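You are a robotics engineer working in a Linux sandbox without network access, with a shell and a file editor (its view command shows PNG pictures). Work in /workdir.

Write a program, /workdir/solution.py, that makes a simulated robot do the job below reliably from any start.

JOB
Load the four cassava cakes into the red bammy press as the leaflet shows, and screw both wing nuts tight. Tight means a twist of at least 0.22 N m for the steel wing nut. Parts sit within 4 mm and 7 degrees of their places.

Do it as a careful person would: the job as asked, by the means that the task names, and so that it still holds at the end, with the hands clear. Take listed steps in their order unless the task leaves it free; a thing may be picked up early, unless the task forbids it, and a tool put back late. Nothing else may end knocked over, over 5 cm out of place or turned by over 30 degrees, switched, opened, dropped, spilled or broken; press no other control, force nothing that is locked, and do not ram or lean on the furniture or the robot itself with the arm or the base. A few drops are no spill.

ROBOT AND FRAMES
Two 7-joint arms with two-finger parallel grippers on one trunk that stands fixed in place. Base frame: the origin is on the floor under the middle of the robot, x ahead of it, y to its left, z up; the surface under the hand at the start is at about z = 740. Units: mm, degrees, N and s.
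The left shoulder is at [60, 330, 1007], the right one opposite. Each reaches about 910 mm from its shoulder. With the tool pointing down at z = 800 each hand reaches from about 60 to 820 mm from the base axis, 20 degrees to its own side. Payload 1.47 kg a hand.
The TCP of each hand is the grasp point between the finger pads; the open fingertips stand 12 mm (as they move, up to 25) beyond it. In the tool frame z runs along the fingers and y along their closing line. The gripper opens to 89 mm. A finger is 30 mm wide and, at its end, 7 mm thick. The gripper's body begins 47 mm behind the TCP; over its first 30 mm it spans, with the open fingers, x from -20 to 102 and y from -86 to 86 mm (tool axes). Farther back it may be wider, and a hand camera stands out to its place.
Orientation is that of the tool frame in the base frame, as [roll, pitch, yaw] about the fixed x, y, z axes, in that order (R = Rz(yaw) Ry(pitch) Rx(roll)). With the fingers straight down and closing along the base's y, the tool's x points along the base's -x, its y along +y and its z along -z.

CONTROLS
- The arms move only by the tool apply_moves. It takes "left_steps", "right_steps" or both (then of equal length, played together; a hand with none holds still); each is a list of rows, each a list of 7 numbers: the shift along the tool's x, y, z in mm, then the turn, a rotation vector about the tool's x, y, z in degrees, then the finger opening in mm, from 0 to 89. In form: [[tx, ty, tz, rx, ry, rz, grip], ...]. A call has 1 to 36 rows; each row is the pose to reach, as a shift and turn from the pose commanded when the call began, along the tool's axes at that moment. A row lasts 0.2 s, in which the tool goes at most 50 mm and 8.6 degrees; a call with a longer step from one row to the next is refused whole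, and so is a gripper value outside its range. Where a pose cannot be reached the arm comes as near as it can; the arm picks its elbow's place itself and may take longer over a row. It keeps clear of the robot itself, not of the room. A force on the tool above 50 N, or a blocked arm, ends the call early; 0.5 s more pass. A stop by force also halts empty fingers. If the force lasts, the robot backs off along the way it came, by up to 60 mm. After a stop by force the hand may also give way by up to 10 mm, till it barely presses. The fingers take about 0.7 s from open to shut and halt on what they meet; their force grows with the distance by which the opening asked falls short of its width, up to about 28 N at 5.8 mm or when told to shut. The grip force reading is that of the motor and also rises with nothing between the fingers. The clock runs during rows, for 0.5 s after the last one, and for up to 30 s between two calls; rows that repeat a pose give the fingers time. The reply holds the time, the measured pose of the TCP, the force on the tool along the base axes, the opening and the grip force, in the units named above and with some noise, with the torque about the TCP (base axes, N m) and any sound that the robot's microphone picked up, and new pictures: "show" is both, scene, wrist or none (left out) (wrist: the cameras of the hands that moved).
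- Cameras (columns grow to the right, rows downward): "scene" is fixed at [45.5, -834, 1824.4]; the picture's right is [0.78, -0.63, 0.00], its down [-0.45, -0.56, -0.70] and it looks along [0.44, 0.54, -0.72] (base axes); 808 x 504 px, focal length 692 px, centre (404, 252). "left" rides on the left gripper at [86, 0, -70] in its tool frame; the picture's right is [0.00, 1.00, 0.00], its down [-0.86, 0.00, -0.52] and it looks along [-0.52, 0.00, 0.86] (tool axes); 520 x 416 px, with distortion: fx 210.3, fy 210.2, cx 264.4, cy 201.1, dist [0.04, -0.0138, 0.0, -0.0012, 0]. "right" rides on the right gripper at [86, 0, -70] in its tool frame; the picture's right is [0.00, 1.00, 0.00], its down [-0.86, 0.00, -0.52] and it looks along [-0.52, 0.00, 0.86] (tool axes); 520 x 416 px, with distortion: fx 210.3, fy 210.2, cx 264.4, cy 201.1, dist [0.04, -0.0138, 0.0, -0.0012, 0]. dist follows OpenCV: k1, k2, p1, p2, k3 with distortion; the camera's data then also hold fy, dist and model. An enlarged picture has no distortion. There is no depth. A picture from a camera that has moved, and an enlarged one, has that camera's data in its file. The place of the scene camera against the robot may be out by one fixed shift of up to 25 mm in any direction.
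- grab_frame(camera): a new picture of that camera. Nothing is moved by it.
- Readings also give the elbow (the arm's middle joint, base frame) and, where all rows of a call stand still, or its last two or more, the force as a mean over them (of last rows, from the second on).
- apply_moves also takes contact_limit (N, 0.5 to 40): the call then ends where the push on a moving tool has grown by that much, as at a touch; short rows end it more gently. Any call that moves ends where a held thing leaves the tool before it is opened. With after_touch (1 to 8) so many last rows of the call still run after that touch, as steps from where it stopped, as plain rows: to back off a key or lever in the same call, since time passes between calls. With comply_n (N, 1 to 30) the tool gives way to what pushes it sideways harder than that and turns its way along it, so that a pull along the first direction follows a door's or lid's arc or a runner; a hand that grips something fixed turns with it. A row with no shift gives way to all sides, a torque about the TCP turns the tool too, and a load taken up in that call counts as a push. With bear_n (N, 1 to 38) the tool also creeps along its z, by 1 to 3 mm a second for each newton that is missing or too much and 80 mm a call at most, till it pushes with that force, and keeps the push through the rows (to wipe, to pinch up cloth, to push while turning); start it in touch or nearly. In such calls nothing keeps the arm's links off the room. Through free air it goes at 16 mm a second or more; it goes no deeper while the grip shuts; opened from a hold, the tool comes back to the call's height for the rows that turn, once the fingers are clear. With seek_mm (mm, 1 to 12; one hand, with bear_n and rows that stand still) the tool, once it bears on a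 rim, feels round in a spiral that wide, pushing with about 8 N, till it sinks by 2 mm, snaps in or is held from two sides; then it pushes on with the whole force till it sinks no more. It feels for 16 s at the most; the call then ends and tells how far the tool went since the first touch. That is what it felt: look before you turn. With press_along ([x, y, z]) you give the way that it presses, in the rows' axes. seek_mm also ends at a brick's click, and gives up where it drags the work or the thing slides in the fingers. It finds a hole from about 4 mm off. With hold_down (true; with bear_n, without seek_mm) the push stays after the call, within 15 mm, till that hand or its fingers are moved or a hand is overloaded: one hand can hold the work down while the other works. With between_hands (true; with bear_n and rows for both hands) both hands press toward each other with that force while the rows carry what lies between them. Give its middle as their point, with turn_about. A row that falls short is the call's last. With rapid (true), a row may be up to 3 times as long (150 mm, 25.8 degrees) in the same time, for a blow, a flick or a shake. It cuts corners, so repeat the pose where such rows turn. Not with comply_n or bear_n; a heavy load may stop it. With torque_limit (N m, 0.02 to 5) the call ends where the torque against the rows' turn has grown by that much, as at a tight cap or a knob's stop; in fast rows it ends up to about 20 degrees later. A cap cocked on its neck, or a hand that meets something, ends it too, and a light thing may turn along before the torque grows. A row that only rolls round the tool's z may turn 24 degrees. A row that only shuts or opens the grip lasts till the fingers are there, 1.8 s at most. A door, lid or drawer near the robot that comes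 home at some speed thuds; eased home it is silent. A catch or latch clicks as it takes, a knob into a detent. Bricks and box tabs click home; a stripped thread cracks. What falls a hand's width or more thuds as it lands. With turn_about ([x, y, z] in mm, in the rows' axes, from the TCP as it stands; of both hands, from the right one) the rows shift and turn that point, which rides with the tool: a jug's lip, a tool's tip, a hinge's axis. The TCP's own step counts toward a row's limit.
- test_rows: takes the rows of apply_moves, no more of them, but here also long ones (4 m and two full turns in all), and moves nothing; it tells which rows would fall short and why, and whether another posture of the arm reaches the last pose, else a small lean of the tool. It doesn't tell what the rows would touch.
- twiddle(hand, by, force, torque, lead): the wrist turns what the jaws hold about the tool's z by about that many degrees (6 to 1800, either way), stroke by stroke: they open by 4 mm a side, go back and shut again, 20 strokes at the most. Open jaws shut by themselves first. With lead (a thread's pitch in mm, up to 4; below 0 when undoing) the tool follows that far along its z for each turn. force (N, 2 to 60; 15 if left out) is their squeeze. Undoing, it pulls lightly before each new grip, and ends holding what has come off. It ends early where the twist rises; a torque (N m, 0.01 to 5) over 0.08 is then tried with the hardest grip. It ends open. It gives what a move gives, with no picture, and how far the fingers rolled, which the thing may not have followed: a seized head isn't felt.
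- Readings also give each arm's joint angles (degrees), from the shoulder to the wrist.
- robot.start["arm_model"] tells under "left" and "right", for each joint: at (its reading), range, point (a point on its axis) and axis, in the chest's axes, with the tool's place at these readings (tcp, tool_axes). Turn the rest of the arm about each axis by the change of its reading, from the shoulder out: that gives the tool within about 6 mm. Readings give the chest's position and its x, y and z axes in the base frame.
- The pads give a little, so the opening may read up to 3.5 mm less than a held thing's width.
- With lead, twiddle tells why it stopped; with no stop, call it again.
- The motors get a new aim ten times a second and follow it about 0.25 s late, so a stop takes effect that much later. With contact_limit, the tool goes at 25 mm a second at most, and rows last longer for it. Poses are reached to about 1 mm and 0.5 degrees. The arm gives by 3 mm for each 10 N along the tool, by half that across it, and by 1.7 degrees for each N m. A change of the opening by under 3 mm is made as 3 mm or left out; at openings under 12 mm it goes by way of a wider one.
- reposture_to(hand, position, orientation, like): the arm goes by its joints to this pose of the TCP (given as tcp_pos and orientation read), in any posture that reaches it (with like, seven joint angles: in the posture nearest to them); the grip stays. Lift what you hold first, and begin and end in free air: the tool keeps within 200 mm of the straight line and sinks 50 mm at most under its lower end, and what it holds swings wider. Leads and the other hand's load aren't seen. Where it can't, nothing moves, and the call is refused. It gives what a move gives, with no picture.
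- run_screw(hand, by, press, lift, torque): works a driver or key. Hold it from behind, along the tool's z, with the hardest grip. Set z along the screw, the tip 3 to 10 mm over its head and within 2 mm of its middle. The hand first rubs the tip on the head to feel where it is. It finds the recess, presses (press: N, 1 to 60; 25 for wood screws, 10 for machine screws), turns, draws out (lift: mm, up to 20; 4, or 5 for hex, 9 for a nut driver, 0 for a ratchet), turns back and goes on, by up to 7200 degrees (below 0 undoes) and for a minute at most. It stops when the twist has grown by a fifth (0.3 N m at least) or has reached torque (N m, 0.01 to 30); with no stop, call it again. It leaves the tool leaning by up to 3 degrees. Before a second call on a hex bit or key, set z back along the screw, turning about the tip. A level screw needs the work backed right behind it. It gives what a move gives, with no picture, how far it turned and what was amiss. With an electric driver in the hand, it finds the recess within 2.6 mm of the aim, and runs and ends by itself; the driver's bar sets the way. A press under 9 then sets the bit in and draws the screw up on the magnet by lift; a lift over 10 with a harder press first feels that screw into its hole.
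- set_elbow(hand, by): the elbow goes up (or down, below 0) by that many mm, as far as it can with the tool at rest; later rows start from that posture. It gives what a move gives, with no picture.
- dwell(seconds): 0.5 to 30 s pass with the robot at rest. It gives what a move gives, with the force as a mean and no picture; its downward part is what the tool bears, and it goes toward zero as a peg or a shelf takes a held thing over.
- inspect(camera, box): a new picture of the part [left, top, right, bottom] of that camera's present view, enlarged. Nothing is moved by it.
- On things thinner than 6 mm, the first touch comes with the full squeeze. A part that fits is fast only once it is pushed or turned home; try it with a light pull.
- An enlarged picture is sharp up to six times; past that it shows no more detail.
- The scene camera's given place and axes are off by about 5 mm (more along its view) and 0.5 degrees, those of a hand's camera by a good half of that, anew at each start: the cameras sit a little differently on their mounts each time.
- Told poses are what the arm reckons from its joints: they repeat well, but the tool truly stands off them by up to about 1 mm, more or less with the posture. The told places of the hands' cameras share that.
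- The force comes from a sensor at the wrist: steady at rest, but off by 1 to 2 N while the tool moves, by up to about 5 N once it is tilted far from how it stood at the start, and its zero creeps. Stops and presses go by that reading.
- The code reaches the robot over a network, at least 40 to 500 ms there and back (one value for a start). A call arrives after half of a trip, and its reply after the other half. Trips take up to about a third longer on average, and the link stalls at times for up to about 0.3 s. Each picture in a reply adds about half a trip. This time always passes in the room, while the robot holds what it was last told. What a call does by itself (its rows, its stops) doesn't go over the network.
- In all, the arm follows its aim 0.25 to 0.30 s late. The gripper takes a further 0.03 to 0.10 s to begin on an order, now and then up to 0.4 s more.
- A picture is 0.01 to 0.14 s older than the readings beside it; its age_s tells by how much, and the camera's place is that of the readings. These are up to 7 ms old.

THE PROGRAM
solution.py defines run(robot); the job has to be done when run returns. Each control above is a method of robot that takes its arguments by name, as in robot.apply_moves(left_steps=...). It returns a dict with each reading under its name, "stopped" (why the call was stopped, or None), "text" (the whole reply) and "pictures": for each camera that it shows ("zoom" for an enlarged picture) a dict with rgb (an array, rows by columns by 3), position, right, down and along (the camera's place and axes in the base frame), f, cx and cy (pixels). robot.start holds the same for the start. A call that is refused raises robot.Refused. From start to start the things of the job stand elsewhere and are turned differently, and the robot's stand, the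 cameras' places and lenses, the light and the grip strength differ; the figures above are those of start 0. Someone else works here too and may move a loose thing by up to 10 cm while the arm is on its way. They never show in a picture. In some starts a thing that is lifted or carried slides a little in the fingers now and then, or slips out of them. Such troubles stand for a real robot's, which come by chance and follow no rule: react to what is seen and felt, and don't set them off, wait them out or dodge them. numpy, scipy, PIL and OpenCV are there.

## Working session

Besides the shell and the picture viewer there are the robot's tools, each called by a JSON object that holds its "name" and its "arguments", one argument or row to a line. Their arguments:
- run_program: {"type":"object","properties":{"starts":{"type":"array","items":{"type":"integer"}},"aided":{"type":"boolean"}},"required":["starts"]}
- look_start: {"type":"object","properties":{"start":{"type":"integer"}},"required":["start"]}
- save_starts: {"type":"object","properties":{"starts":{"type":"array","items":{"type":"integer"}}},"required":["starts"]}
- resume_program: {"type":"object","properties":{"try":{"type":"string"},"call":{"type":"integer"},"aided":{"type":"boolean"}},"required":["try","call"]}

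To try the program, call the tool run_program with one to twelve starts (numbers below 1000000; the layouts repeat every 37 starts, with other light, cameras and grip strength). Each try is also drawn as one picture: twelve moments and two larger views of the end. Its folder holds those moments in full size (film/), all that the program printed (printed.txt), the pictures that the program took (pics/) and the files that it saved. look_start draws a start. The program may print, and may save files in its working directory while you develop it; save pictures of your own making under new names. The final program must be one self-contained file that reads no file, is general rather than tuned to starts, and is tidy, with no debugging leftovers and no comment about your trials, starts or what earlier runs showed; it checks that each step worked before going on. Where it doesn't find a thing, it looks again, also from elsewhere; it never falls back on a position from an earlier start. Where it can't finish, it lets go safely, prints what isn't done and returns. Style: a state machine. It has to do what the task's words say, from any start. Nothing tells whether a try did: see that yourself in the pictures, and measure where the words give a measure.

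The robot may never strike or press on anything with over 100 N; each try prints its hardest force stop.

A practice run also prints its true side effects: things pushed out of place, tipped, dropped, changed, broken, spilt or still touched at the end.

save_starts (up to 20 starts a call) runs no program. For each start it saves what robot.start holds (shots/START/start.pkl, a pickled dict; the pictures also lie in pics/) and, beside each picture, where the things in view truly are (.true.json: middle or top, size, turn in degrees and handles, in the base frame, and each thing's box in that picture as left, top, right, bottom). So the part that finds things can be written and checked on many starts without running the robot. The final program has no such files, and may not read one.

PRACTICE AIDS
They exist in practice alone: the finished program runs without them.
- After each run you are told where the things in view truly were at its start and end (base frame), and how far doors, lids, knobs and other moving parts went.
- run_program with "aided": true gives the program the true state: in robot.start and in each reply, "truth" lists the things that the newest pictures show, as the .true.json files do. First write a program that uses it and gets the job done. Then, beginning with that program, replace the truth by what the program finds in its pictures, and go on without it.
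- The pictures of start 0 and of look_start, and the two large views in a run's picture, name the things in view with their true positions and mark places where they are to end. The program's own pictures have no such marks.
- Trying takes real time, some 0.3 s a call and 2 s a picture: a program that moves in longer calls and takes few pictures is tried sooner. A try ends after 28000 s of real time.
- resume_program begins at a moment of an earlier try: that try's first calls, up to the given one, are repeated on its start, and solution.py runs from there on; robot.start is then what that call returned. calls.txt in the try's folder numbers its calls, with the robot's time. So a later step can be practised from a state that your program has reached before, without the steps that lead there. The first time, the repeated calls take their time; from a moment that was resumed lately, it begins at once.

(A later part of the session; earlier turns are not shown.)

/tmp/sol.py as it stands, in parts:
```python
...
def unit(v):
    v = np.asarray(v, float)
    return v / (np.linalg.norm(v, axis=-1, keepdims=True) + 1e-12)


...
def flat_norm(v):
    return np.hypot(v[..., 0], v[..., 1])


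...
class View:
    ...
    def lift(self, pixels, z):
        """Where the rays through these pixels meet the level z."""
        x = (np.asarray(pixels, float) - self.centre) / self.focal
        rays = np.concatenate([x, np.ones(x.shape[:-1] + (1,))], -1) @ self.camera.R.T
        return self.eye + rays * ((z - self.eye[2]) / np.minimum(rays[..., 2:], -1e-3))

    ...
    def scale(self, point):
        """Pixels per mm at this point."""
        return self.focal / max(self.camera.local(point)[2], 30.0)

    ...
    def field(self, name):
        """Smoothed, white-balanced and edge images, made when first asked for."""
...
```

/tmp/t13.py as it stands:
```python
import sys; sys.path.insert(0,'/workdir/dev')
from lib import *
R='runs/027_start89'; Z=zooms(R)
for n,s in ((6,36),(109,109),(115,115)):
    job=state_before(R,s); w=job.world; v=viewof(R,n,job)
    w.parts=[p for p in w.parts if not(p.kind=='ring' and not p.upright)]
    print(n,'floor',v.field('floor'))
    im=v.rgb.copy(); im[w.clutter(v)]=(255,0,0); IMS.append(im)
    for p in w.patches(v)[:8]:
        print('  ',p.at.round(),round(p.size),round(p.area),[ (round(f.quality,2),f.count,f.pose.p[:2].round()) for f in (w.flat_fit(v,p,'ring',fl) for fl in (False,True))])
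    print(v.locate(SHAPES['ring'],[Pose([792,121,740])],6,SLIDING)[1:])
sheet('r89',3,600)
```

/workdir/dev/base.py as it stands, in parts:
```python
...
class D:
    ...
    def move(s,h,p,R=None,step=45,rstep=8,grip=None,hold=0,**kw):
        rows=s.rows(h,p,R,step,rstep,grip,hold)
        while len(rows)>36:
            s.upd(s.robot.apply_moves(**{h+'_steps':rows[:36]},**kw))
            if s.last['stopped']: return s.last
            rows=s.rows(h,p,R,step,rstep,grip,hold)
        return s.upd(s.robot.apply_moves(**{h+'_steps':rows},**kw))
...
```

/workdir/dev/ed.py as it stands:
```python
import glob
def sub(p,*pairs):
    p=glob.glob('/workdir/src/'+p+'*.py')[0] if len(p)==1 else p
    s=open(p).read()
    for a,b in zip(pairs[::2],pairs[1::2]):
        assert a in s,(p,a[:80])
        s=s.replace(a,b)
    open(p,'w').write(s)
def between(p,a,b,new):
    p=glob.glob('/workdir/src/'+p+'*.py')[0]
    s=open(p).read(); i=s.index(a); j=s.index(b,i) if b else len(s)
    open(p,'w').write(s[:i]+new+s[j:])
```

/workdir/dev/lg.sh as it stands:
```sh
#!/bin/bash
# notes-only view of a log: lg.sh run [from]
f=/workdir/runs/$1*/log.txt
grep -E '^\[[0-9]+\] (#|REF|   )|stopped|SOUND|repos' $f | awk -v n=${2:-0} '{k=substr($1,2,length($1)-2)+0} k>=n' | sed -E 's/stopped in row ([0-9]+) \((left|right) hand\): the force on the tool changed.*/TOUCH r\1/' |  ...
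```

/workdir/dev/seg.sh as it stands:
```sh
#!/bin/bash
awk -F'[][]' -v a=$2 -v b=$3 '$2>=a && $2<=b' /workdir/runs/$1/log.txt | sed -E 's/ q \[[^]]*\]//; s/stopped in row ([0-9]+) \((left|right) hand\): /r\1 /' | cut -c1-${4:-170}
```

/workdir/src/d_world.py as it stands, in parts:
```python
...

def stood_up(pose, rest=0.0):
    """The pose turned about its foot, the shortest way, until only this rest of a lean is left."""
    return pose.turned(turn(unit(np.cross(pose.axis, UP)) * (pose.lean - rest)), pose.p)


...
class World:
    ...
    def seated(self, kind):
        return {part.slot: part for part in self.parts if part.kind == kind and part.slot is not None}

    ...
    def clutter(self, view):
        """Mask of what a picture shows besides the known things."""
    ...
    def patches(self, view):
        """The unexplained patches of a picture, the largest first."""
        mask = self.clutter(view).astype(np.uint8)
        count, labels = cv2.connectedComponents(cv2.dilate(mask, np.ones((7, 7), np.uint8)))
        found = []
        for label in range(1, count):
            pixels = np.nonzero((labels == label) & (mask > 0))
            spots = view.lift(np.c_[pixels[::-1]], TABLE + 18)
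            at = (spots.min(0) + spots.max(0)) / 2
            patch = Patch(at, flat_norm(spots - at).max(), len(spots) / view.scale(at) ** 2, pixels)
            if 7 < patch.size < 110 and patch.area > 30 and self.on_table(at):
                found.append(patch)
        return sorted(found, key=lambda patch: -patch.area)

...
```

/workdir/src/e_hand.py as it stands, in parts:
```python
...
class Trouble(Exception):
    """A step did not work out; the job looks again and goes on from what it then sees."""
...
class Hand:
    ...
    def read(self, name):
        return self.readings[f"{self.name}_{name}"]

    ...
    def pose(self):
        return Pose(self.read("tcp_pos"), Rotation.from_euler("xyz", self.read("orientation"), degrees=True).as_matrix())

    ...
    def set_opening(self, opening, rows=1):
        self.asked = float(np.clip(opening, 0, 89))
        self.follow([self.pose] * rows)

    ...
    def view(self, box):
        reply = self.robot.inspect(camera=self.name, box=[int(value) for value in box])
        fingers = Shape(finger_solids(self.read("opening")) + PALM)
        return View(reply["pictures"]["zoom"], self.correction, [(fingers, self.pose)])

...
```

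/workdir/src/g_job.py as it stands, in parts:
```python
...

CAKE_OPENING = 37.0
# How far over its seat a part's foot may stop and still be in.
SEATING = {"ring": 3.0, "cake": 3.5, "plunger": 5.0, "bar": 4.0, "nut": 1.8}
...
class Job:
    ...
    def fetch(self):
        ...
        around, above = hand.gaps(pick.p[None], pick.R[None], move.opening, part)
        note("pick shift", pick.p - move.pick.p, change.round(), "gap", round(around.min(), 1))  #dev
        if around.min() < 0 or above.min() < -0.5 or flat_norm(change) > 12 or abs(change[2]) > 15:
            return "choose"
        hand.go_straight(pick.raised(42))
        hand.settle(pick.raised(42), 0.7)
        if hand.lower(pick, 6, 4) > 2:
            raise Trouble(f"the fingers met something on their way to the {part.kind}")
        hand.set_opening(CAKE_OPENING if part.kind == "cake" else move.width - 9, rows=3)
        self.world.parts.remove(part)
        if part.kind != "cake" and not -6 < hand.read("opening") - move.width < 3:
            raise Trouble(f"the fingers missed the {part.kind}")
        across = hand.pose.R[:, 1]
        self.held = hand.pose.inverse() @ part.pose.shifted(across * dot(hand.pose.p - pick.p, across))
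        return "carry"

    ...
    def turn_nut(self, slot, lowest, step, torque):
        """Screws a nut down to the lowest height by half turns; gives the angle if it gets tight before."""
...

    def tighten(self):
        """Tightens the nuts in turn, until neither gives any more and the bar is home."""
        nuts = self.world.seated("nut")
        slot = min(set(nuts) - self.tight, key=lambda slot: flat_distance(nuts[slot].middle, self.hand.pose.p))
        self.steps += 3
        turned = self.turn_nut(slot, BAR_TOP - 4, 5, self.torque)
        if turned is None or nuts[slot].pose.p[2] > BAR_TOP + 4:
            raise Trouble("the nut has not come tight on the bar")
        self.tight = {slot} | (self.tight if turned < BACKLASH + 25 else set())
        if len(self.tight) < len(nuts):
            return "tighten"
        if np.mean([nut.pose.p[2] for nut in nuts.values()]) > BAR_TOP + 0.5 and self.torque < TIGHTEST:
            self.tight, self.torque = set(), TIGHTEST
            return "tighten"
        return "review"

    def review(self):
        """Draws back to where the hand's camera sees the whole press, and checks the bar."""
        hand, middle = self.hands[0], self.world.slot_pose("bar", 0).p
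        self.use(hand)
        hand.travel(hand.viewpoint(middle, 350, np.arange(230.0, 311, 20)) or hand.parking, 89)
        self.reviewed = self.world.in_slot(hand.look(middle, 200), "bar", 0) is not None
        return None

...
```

View /workdir/view/r89.png

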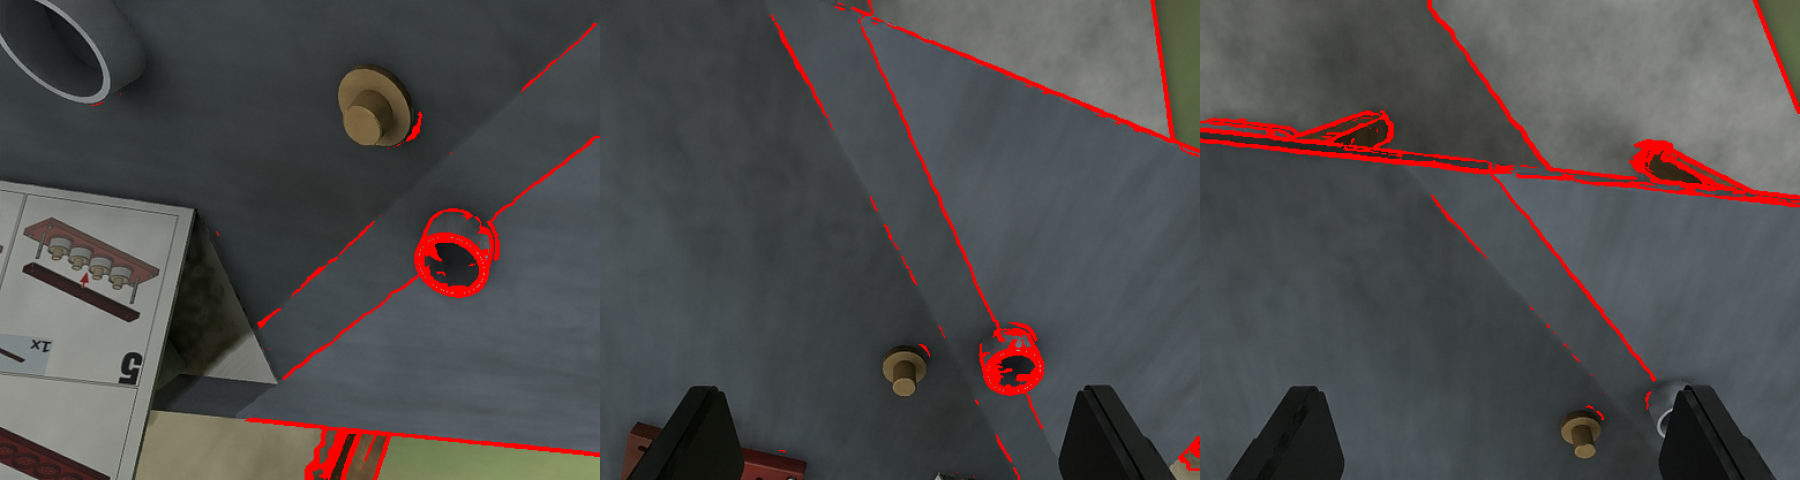

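```bash
cd /workdir && dev/seg.sh 027_start79 218 228 150; dev/lg.sh 027_start79 255 150 | grep -E 'nut|turned'; dev/seg.sh 027_start79 377 391 150; for n in 228 258 312 356 378 388 391; do grep -E "^$n " runs/027_start79/truth.txt | grep -oE "\('(nut|bar)[^)]*\)" | tr '\n' ' '; echo; done; ls runs/027_start79; cat runs/027_start79/printed.txt | head
```

```text
[218] r apply 11 {'contact_limit': 6} t495 [528.7, -24.9, 766.7] [180.0, -0.1, 91.5] F [-0.2, -0.4, -0.1] op 48.0 47.6 0.1 
[219] r apply 3  t497 [528.7, -24.8, 767.0] [-180.0, -0.1, 92.0] F [-0.2, 0.0, 0.4] op 25.0 34.0 24.3 
[219] == carry real 521
[220] r apply 13  t500 [661.8, -71.6, 902.4] [-179.9, 0.3, 89.8] F [-0.3, -0.3, -1.1] op 25.0 34.0 24.3 
[220] == set_in real 525
[221] r inspect [48, 0, 478, 344]
[221] # held 0.82 100 [-0.06  0.08  1.5 ] lean 0.6
[222] r apply 5  t503 [663.0, -71.3, 880.8] [179.8, -0.2, 90.3] F [-0.4, -0.2, -1.2] op 25.0 34.0 24.6 
[223] r apply 22 {'contact_limit': 4} t508 [663.1, -70.5, 849.8] [179.5, -0.3, 90.5] F [-1.2, -0.3, -0.3] op 25.0 34.0 24.0 
[223] # lowered: off [ 0.23  0.81 -0.91] lift 0.0
[224] r apply 13  t511 [662.8, -71.1, 848.9] [179.8, -0.2, 90.5] F [-0.8, -0.2, 0.6] op 25.0 34.0 23.8 
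[225] r apply 1 {'contact_limit': 4} t512 [662.9, -71.4, 848.9] [179.8, -0.2, 90.5] F [-0.4, -0.7, 0.9] op 25.0 34.0 24.8 
[225] # wiggled: off [ 0.03 -0.09 -1.81]
[225] == release real 540
[226] r apply 1  t514 [662.9, -71.4, 848.0] [179.4, -0.5, 90.5] F [-0.4, -0.2, 0.1] op 42.0 41.6 0.0 
[227] r apply 9  t516 [663.4, -71.3, 907.7] [179.4, -0.5, 90.5] F [-0.4, -0.3, 0.1] op 42.0 41.6 0.1 
[227] == check real 543
[228] r inspect [5, 8, 515, 416]
[228] # in slot bar 0 0.71 182 [ 0.58 -0.52 -2.11] lean 0.4
[228] == choose real 544
[228] # move nut right 0 6 [ 766.98 -340.67  751.4 ] 0 tilt 5 5
[228] == fetch real 544
[269] # in slot nut 1 0.89 135 [-0.08 -0.7   0.29] lean 0.7
[271] # nut 1 0.91 145 [661.84  11.29 845.8 ] 10 lean 0.4
[310] # turned 1532 of 1526 False
[312] # nut 1 0.94 144 [662.07  11.99 841.53] 103 lean 0.2
[315] # nut 0 0.9 146 [ 663.12 -293.25  846.18] 90 lean 0.1
[354] # turned 1630 of 1635 False
[356] # nut 0 0.62 138 [ 663.16 -294.06  840.69] 100 lean 0.2
[359] # nut 0 0.91 139 [ 663.21 -293.85  840.43] 85 lean 0.2
[376] # turned 602 of 1276 True
[378] # nut 0 0.92 139 [ 662.78 -293.86  838.19] 46 lean 0.2
[381] # nut 1 0.91 157 [662.04  12.   841.43] 103 lean 0.3
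[386] # turned 26 of 1563 True
[388] # nut 1 0.92 136 [662.52  12.21 841.21] 98 lean 0.2
[377] r apply 6  t847 [662.3, -294.4, 914.3] [-179.9, -0.4, 23.4] F [0.5, -0.4, -0.1] op 52.0 52.4 0.0 
[378] r inspect [197, 157, 327, 261]
[378] # nut 0 0.92 139 [ 662.78 -293.86  838.19] 46 lean 0.2
[378] == tighten real 848
[379] r apply 13  t851 [559.3, -579.2, 1057.8] [179.7, 0.0, 63.2] F [0.0, -0.5, -0.2] op 52.0 52.4 0.1 
[380] l apply 22  t856 [662.1, 11.9, 917.0] [179.9, 0.0, -77.0] F [0.8, -0.3, -0.4] op 52.0 51.9 0.0 
[381] l inspect [197, 158, 327, 262]
[381] # nut 1 0.91 157 [662.04  12.   841.43] 103 lean 0.3
[382] l apply 4  t858 [662.4, 12.2, 895.5] [179.9, 0.0, -77.0] F [0.9, 0.0, -0.3] op 52.0 51.9 0.0 
[383] l apply 8 {'contact_limit': 5} t861 [662.0, 12.0, 871.8] [179.9, 0.0, -77.0] F [0.4, -0.3, -0.3] op 52.0 51.9 0.1 
[384] l apply 1  t862 [663.2, 12.2, 871.8] [-179.6, 0.1, -76.9] F [5.7, -1.6, 0.0] op 9.0 18.1 22.4 
[385] l apply 11 {'torque_limit': 0.5} t864 [663.7, 12.7, 871.8] [-179.4, 0.4, -103.1] F [2.7, 0.5, -0.3] op 9.0 16.8 20.0 r8 the torque grew by the a
[386] l apply 1  t866 [663.7, 12.6, 871.9] [-179.4, 0.4, -103.0] F [1.0, -0.1, -0.2] op 52.0 51.9 0.0 
[386] # turned 26 of 1563 True
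[387] l apply 6  t868 [662.6, 12.8, 916.9] [-179.4, 0.4, -103.0] F [0.9, -0.3, -0.6] op 52.0 51.9 0.1 
[388] l inspect [198, 156, 328, 260]
[388] # nut 1 0.92 136 [662.52  12.21 841.21] 98 lean 0.2
[388] == review real 868
[389] l apply 22  t874 [559.0, 580.6, 1057.2] [-179.8, -0.3, -63.4] F [0.8, -0.4, -0.3] op 52.0 51.9 0.1 
[390] r apply 17  t878 [652.7, -134.7, 1082.6] [179.8, -10.2, -32.4] F [0.2, -0.7, 0.1] op 89.0 88.8 0.0 
[391] r inspect [106, 39, 416, 287]
[391] # in slot bar 0 0.68 215 [ 1.39 -0.57 -0.83] lean 0.1
('bar', [664.0, -142.0, 831.0], -90.0, 0) ('nut', [616.0, 165.0, 749.0], 62.0, 90) ('nut', [767.0, -342.0, 751.0], -91.0, 0) 

('bar', [664.0, -142.0, 831.0], -90.0, 0) ('nut', [664.0, 12.0, 854.0], -77.0, 0) ('nut', [664.0, -294.0, 858.0], -90.0, 0) 
('bar', [664.0, -142.0, 831.0], -90.0, 0) ('nut', [664.0, 12.0, 854.0], -77.0, 0) ('nut', [664.0, -294.0, 853.0], 85.0, 0) 
('bar', [664.0, -142.0, 832.0], -90.0, 1) ('nut', [664.0, 12.0, 854.0], -77.0, 0) ('nut', [664.0, -295.0, 851.0], -134.0, 0) 
('bar', [664.0, -142.0, 832.0], -90.0, 1) ('nut', [664.0, 12.0, 854.0], -82.0, 0) ('nut', [664.0, -295.0, 851.0], -134.0, 0) 
('bar', [664.0, -142.0, 832.0], -90.0, 1) ('nut', [664.0, 12.0, 854.0], -82.0, 0) ('nut', [664.0, -295.0, 851.0], -134.0, 0) 
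calls.txt
dbg
film
film.png
log.txt
pics
printed.txt
solution.py
st
truth.txt
The press is loaded and both nuts are tight.
real 877 745 calls 391
```

View /workdir/runs/027_start79/film.png

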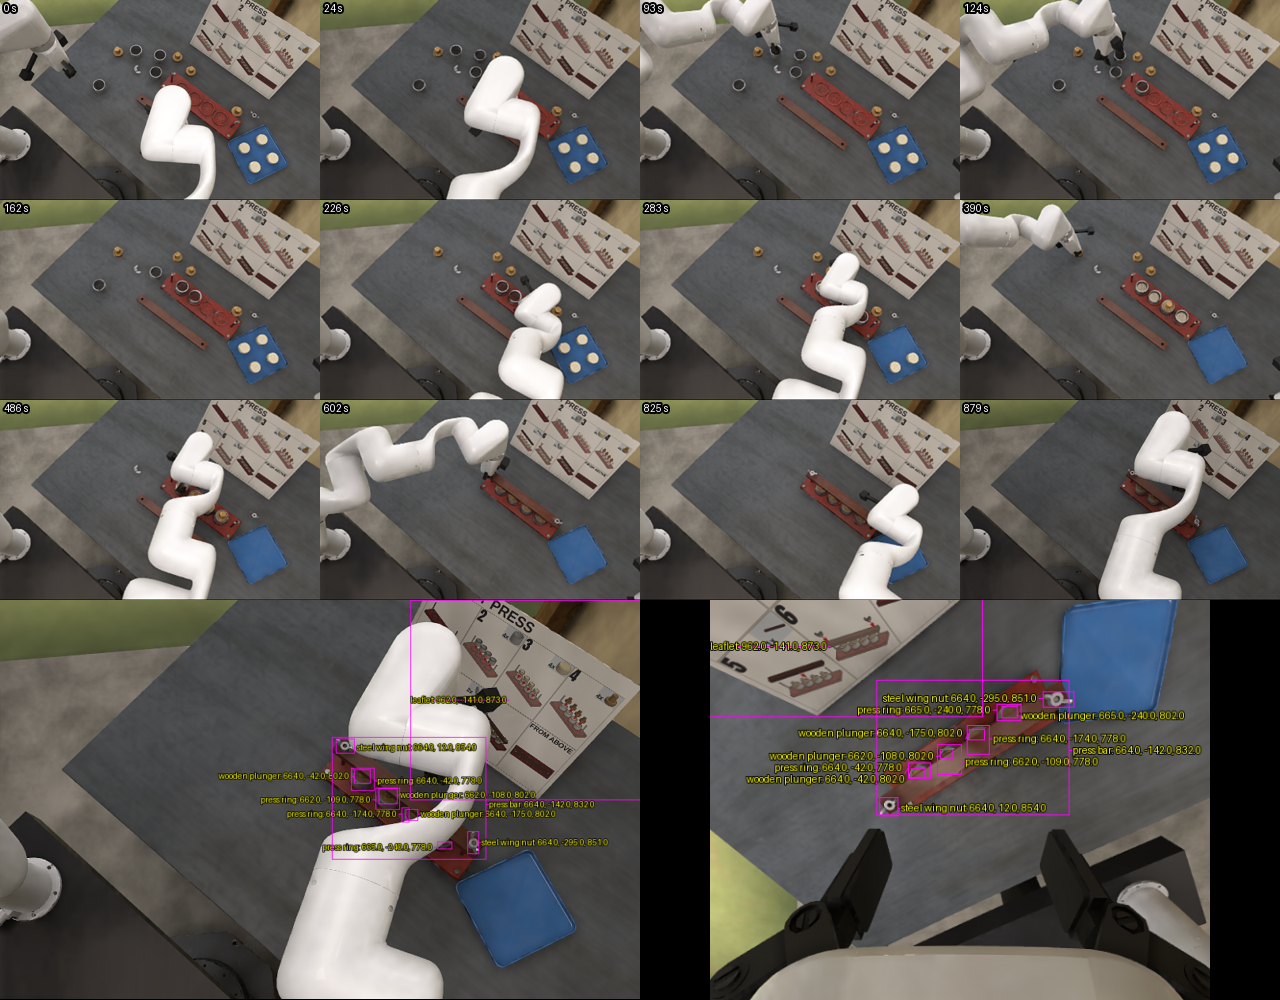

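```bash
cd /workdir && python - <<'E'
import sys; sys.path.insert(0,'dev')
from ed import *
sub('d','''def stood_up(pose, rest=0.0):''','''def without_lines(view, mask):
    """The mask of edges without the long straight ones, such as those of shadows."""
    blur = 12 * np.clip(view.scale(view.lift(view.limits / 2, TABLE)), 1, 4)
    weights = np.dstack([unit(view.field("grain")) * mask[..., None], mask]).astype(np.float32)
    weights = cv2.GaussianBlur(weights, (0, 0), blur)
    return mask & (flat_norm(weights) < 0.8 * weights[..., 2])


def stood_up(pose, rest=0.0):''',
'''        mask = self.clutter(view).astype(np.uint8)
''','''        mask = without_lines(view, self.clutter(view)).astype(np.uint8)
''')
sub('g','''        hand.set_opening(CAKE_OPENING if part.kind == "cake" else move.width - 9, rows=3)
        self.world.parts.remove(part)
        if part.kind != "cake" and not -6 < hand.read("opening") - move.width < 3:
''','''        for opening in CAKE_OPENINGS if part.kind == "cake" else (move.width - 9,):
            hand.set_opening(opening, rows=3)
        self.world.parts.remove(part)
        if not hand.gripping or part.kind != "cake" and not -6 < hand.read("opening") - move.width < 3:
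''','''CAKE_OPENING = 37.0
''','''# The fingers shut on a cake in steps, and hold it with about 3 N.
CAKE_OPENINGS = (45.0, 41.0, 37.0)
''')
between('g','    def tighten(self):','    def review(self):','''    def tighten(self):
        """Tightens the nuts evenly and in turn, until neither gives any more and the bar is home."""
        nuts = self.world.seated("nut")
        slot = max(set(nuts) - self.tight, key=lambda slot: nuts[slot].pose.p[2])
        even = min(nut.pose.p[2] for nut in nuts.values()) - 1.2
        self.steps += 2
        turned = self.turn_nut(slot, BAR_TOP - 4 if self.tight else max(even, BAR_TOP - 4), 5, self.torque)
        if turned is None:
            self.tight = set()
            return "tighten"
        if nuts[slot].pose.p[2] > BAR_TOP + 4:
            raise Trouble("the nut is stuck above the bar")
        self.tight = {slot} | (self.tight if turned < BACKLASH + 25 else set())
        if len(self.tight) < len(nuts):
            return "tighten"
        if max(nut.pose.p[2] for nut in nuts.values()) > BAR_TOP + 0.7 and self.torque < TIGHTEST:
            self.tight, self.torque = set(), TIGHTEST
            return "tighten"
        return "review"

''')
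E
sed -i 's/im\[w.clutter(v)\]=(255,0,0)/im[without_lines(v,w.clutter(v))]=(255,0,0)/' /tmp/t13.py; python /tmp/t13.py; cat dev/surveytest.py
```

```text
6 floor 1.6624110817909241
   [793. 113. 758.] 69 1745 [(np.float64(0.9), 208, array([792., 120.])), (np.float64(0.4), 187, array([766., 126.]))]
   [709.  91. 758.] 17 68 [(np.float64(0.0), 184, array([692.,  78.])), (np.float64(0.27), 157, array([706.,  93.]))]
(0.9086538461538461, 208)
109 floor 1.5327137231826784
   [804. 112. 758.] 81 2237 [(np.float64(0.88), 204, array([793., 121.])), (np.float64(0.44), 202, array([796., 116.]))]
(0.8774509803921569, 204)
115 floor 1.756044352054596
   [710. 109. 758.] 14 46 [(np.float64(0.22), 178, array([695., 103.])), (np.float64(0.0), 183, array([698., 100.]))]
   [760. 131. 758.] 12 43 [(np.float64(0.29), 159, array([756., 151.])), (np.float64(0.58), 126, array([764., 120.]))]
(0.9166666666666666, 60)
exec(open('/workdir/dev/sets.py').read())
def perceive(views,press):
    w=World(); w.fixtures['press']=press
    w.find_fixtures(views); w.find_bar(views)
    for v in views: w.observe(v)
    m=w.missing()
    for v,k in product(views,m):
        if k!='bar': w.find_small_things(v,k)
    return w,m
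for d in (sys.argv[1:] if sys.argv[1:]!=['old'] else SETS):
    t=time.time()
    if os.path.exists(d+"/survey.pkl"): views,press,truth=loadsurvey(d)
    elif not os.path.exists(d+"/log.txt"): continue
    else:
        job=job_from_log(d,0); ns=sorted(zooms(d))[:12]; views=[viewof(d,n,job) for n in ns]; press=job.world.press
        T={int(l.split()[0]):eval(l.split(' ',1)[1]) for l in open(d+'/truth.txt')}; truth=[]; back={k.split()[-1]:k for k in KIND}
        for n in ns:
            for a,c,y,tl in T.get(n,[]):
                if a in back and all(flat_distance(q['centre'],c)>3 or q['name']!=back[a] for q in truth): truth.append(dict(name=back[a],centre=c,yaw=y,tilt=tl))
    w,m=perceive(views,press); print(d[-11:],m,compare(w,truth),f'{time.time()-t:.0f}s',flush=True)
```

View /workdir/view/r89.png

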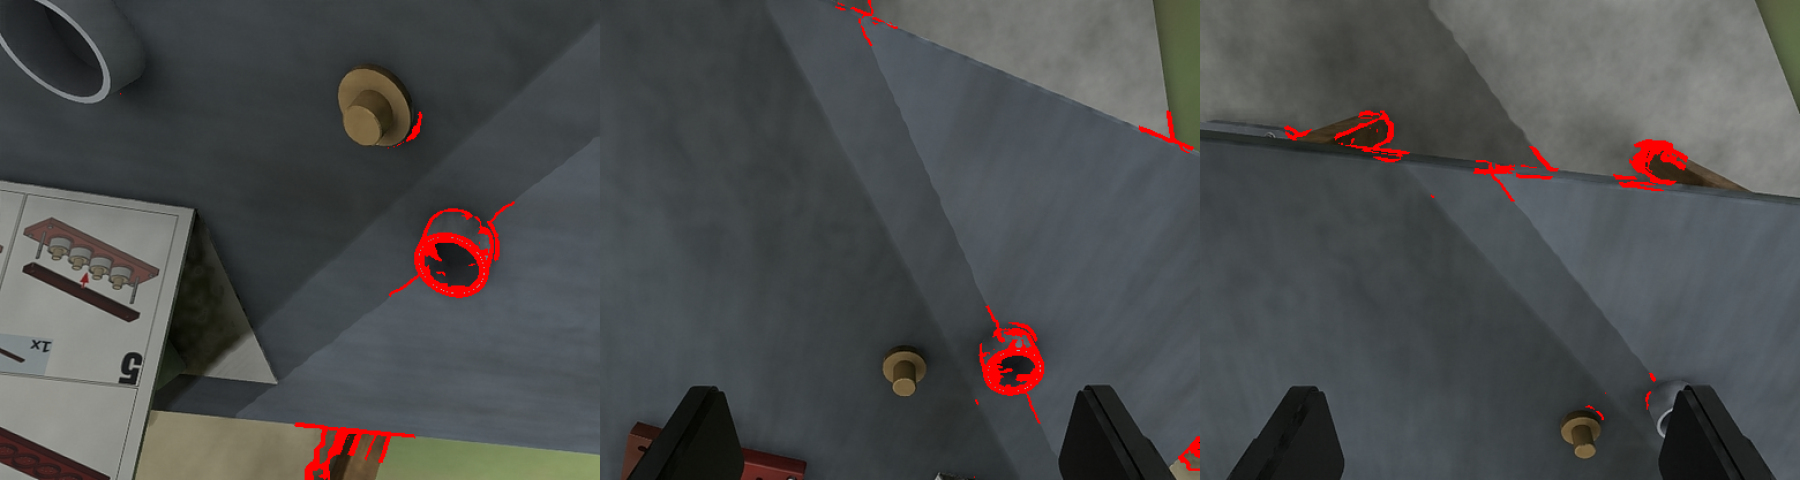

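```bash
cd /workdir && export OMP_NUM_THREADS=1 OPENBLAS_NUM_THREADS=1; (timeout 560 python dev/surveytest.py runs/027* > /tmp/s1.txt 2>&1 &  timeout 560 python dev/surveytest.py runs/026* runs/022* > /tmp/s2.txt 2>&1; wait); grep -v '^ ' /tmp/s1.txt /tmp/s2.txt | cut -c1-250
```

```text
/tmp/s1.txt:27_start112 [] maxerr 3.7 leaflet off 4.2 0.2 21s
/tmp/s1.txt:027_start74 [] maxerr 2.5  24s
/tmp/s1.txt:027_start78 [] maxerr 2.3  14s
/tmp/s1.txt:027_start79 [] maxerr 1.9  15s
/tmp/s1.txt:027_start81 [] maxerr 3.3 leaflet off 4.9 -0.4 21s
/tmp/s1.txt:027_start82 [] maxerr 3.1  16s
/tmp/s1.txt:027_start83 [] maxerr 4.1 leaflet off 6.2 0.5 17s
/tmp/s1.txt:027_start84 [] maxerr 4.1  15s
/tmp/s1.txt:027_start85 [] maxerr 3.8  19s
/tmp/s1.txt:027_start86 [] maxerr 3.0  24s
/tmp/s1.txt:027_start89 [] maxerr 4.7  16s
/tmp/s1.txt:027_start93 [] maxerr 2.1  22s
/tmp/s2.txt:026_start46 [] maxerr 1.9 leaflet off 4.2 0.2 32s
/tmp/s2.txt:026_start48 [] maxerr 1.7 leaflet off 5.6 -0.2 18s
/tmp/s2.txt:026_start49 [] maxerr 2.9  15s
/tmp/s2.txt:026_start50 [] maxerr 3.6  18s
/tmp/s2.txt:026_start51 [] maxerr 4.1 leaflet off 5.5 -0.2 20s
/tmp/s2.txt:026_start75 [] maxerr 1.9  15s
/tmp/s2.txt:022_start46 [] maxerr 1.5  31s
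/tmp/s2.txt:022_start48 [] maxerr 2.0 leaflet off 9.9 -0.3 20s
/tmp/s2.txt:022_start49 [] maxerr 2.1  14s
/tmp/s2.txt:022_start50 [] maxerr 3.3  18s
/tmp/s2.txt:022_start51 [] maxerr 4.6 tray off 6.3 -0.4; leaflet off 5.3 -0.1 16s
/tmp/s2.txt:022_start88 [] maxerr 1.6  23s
```

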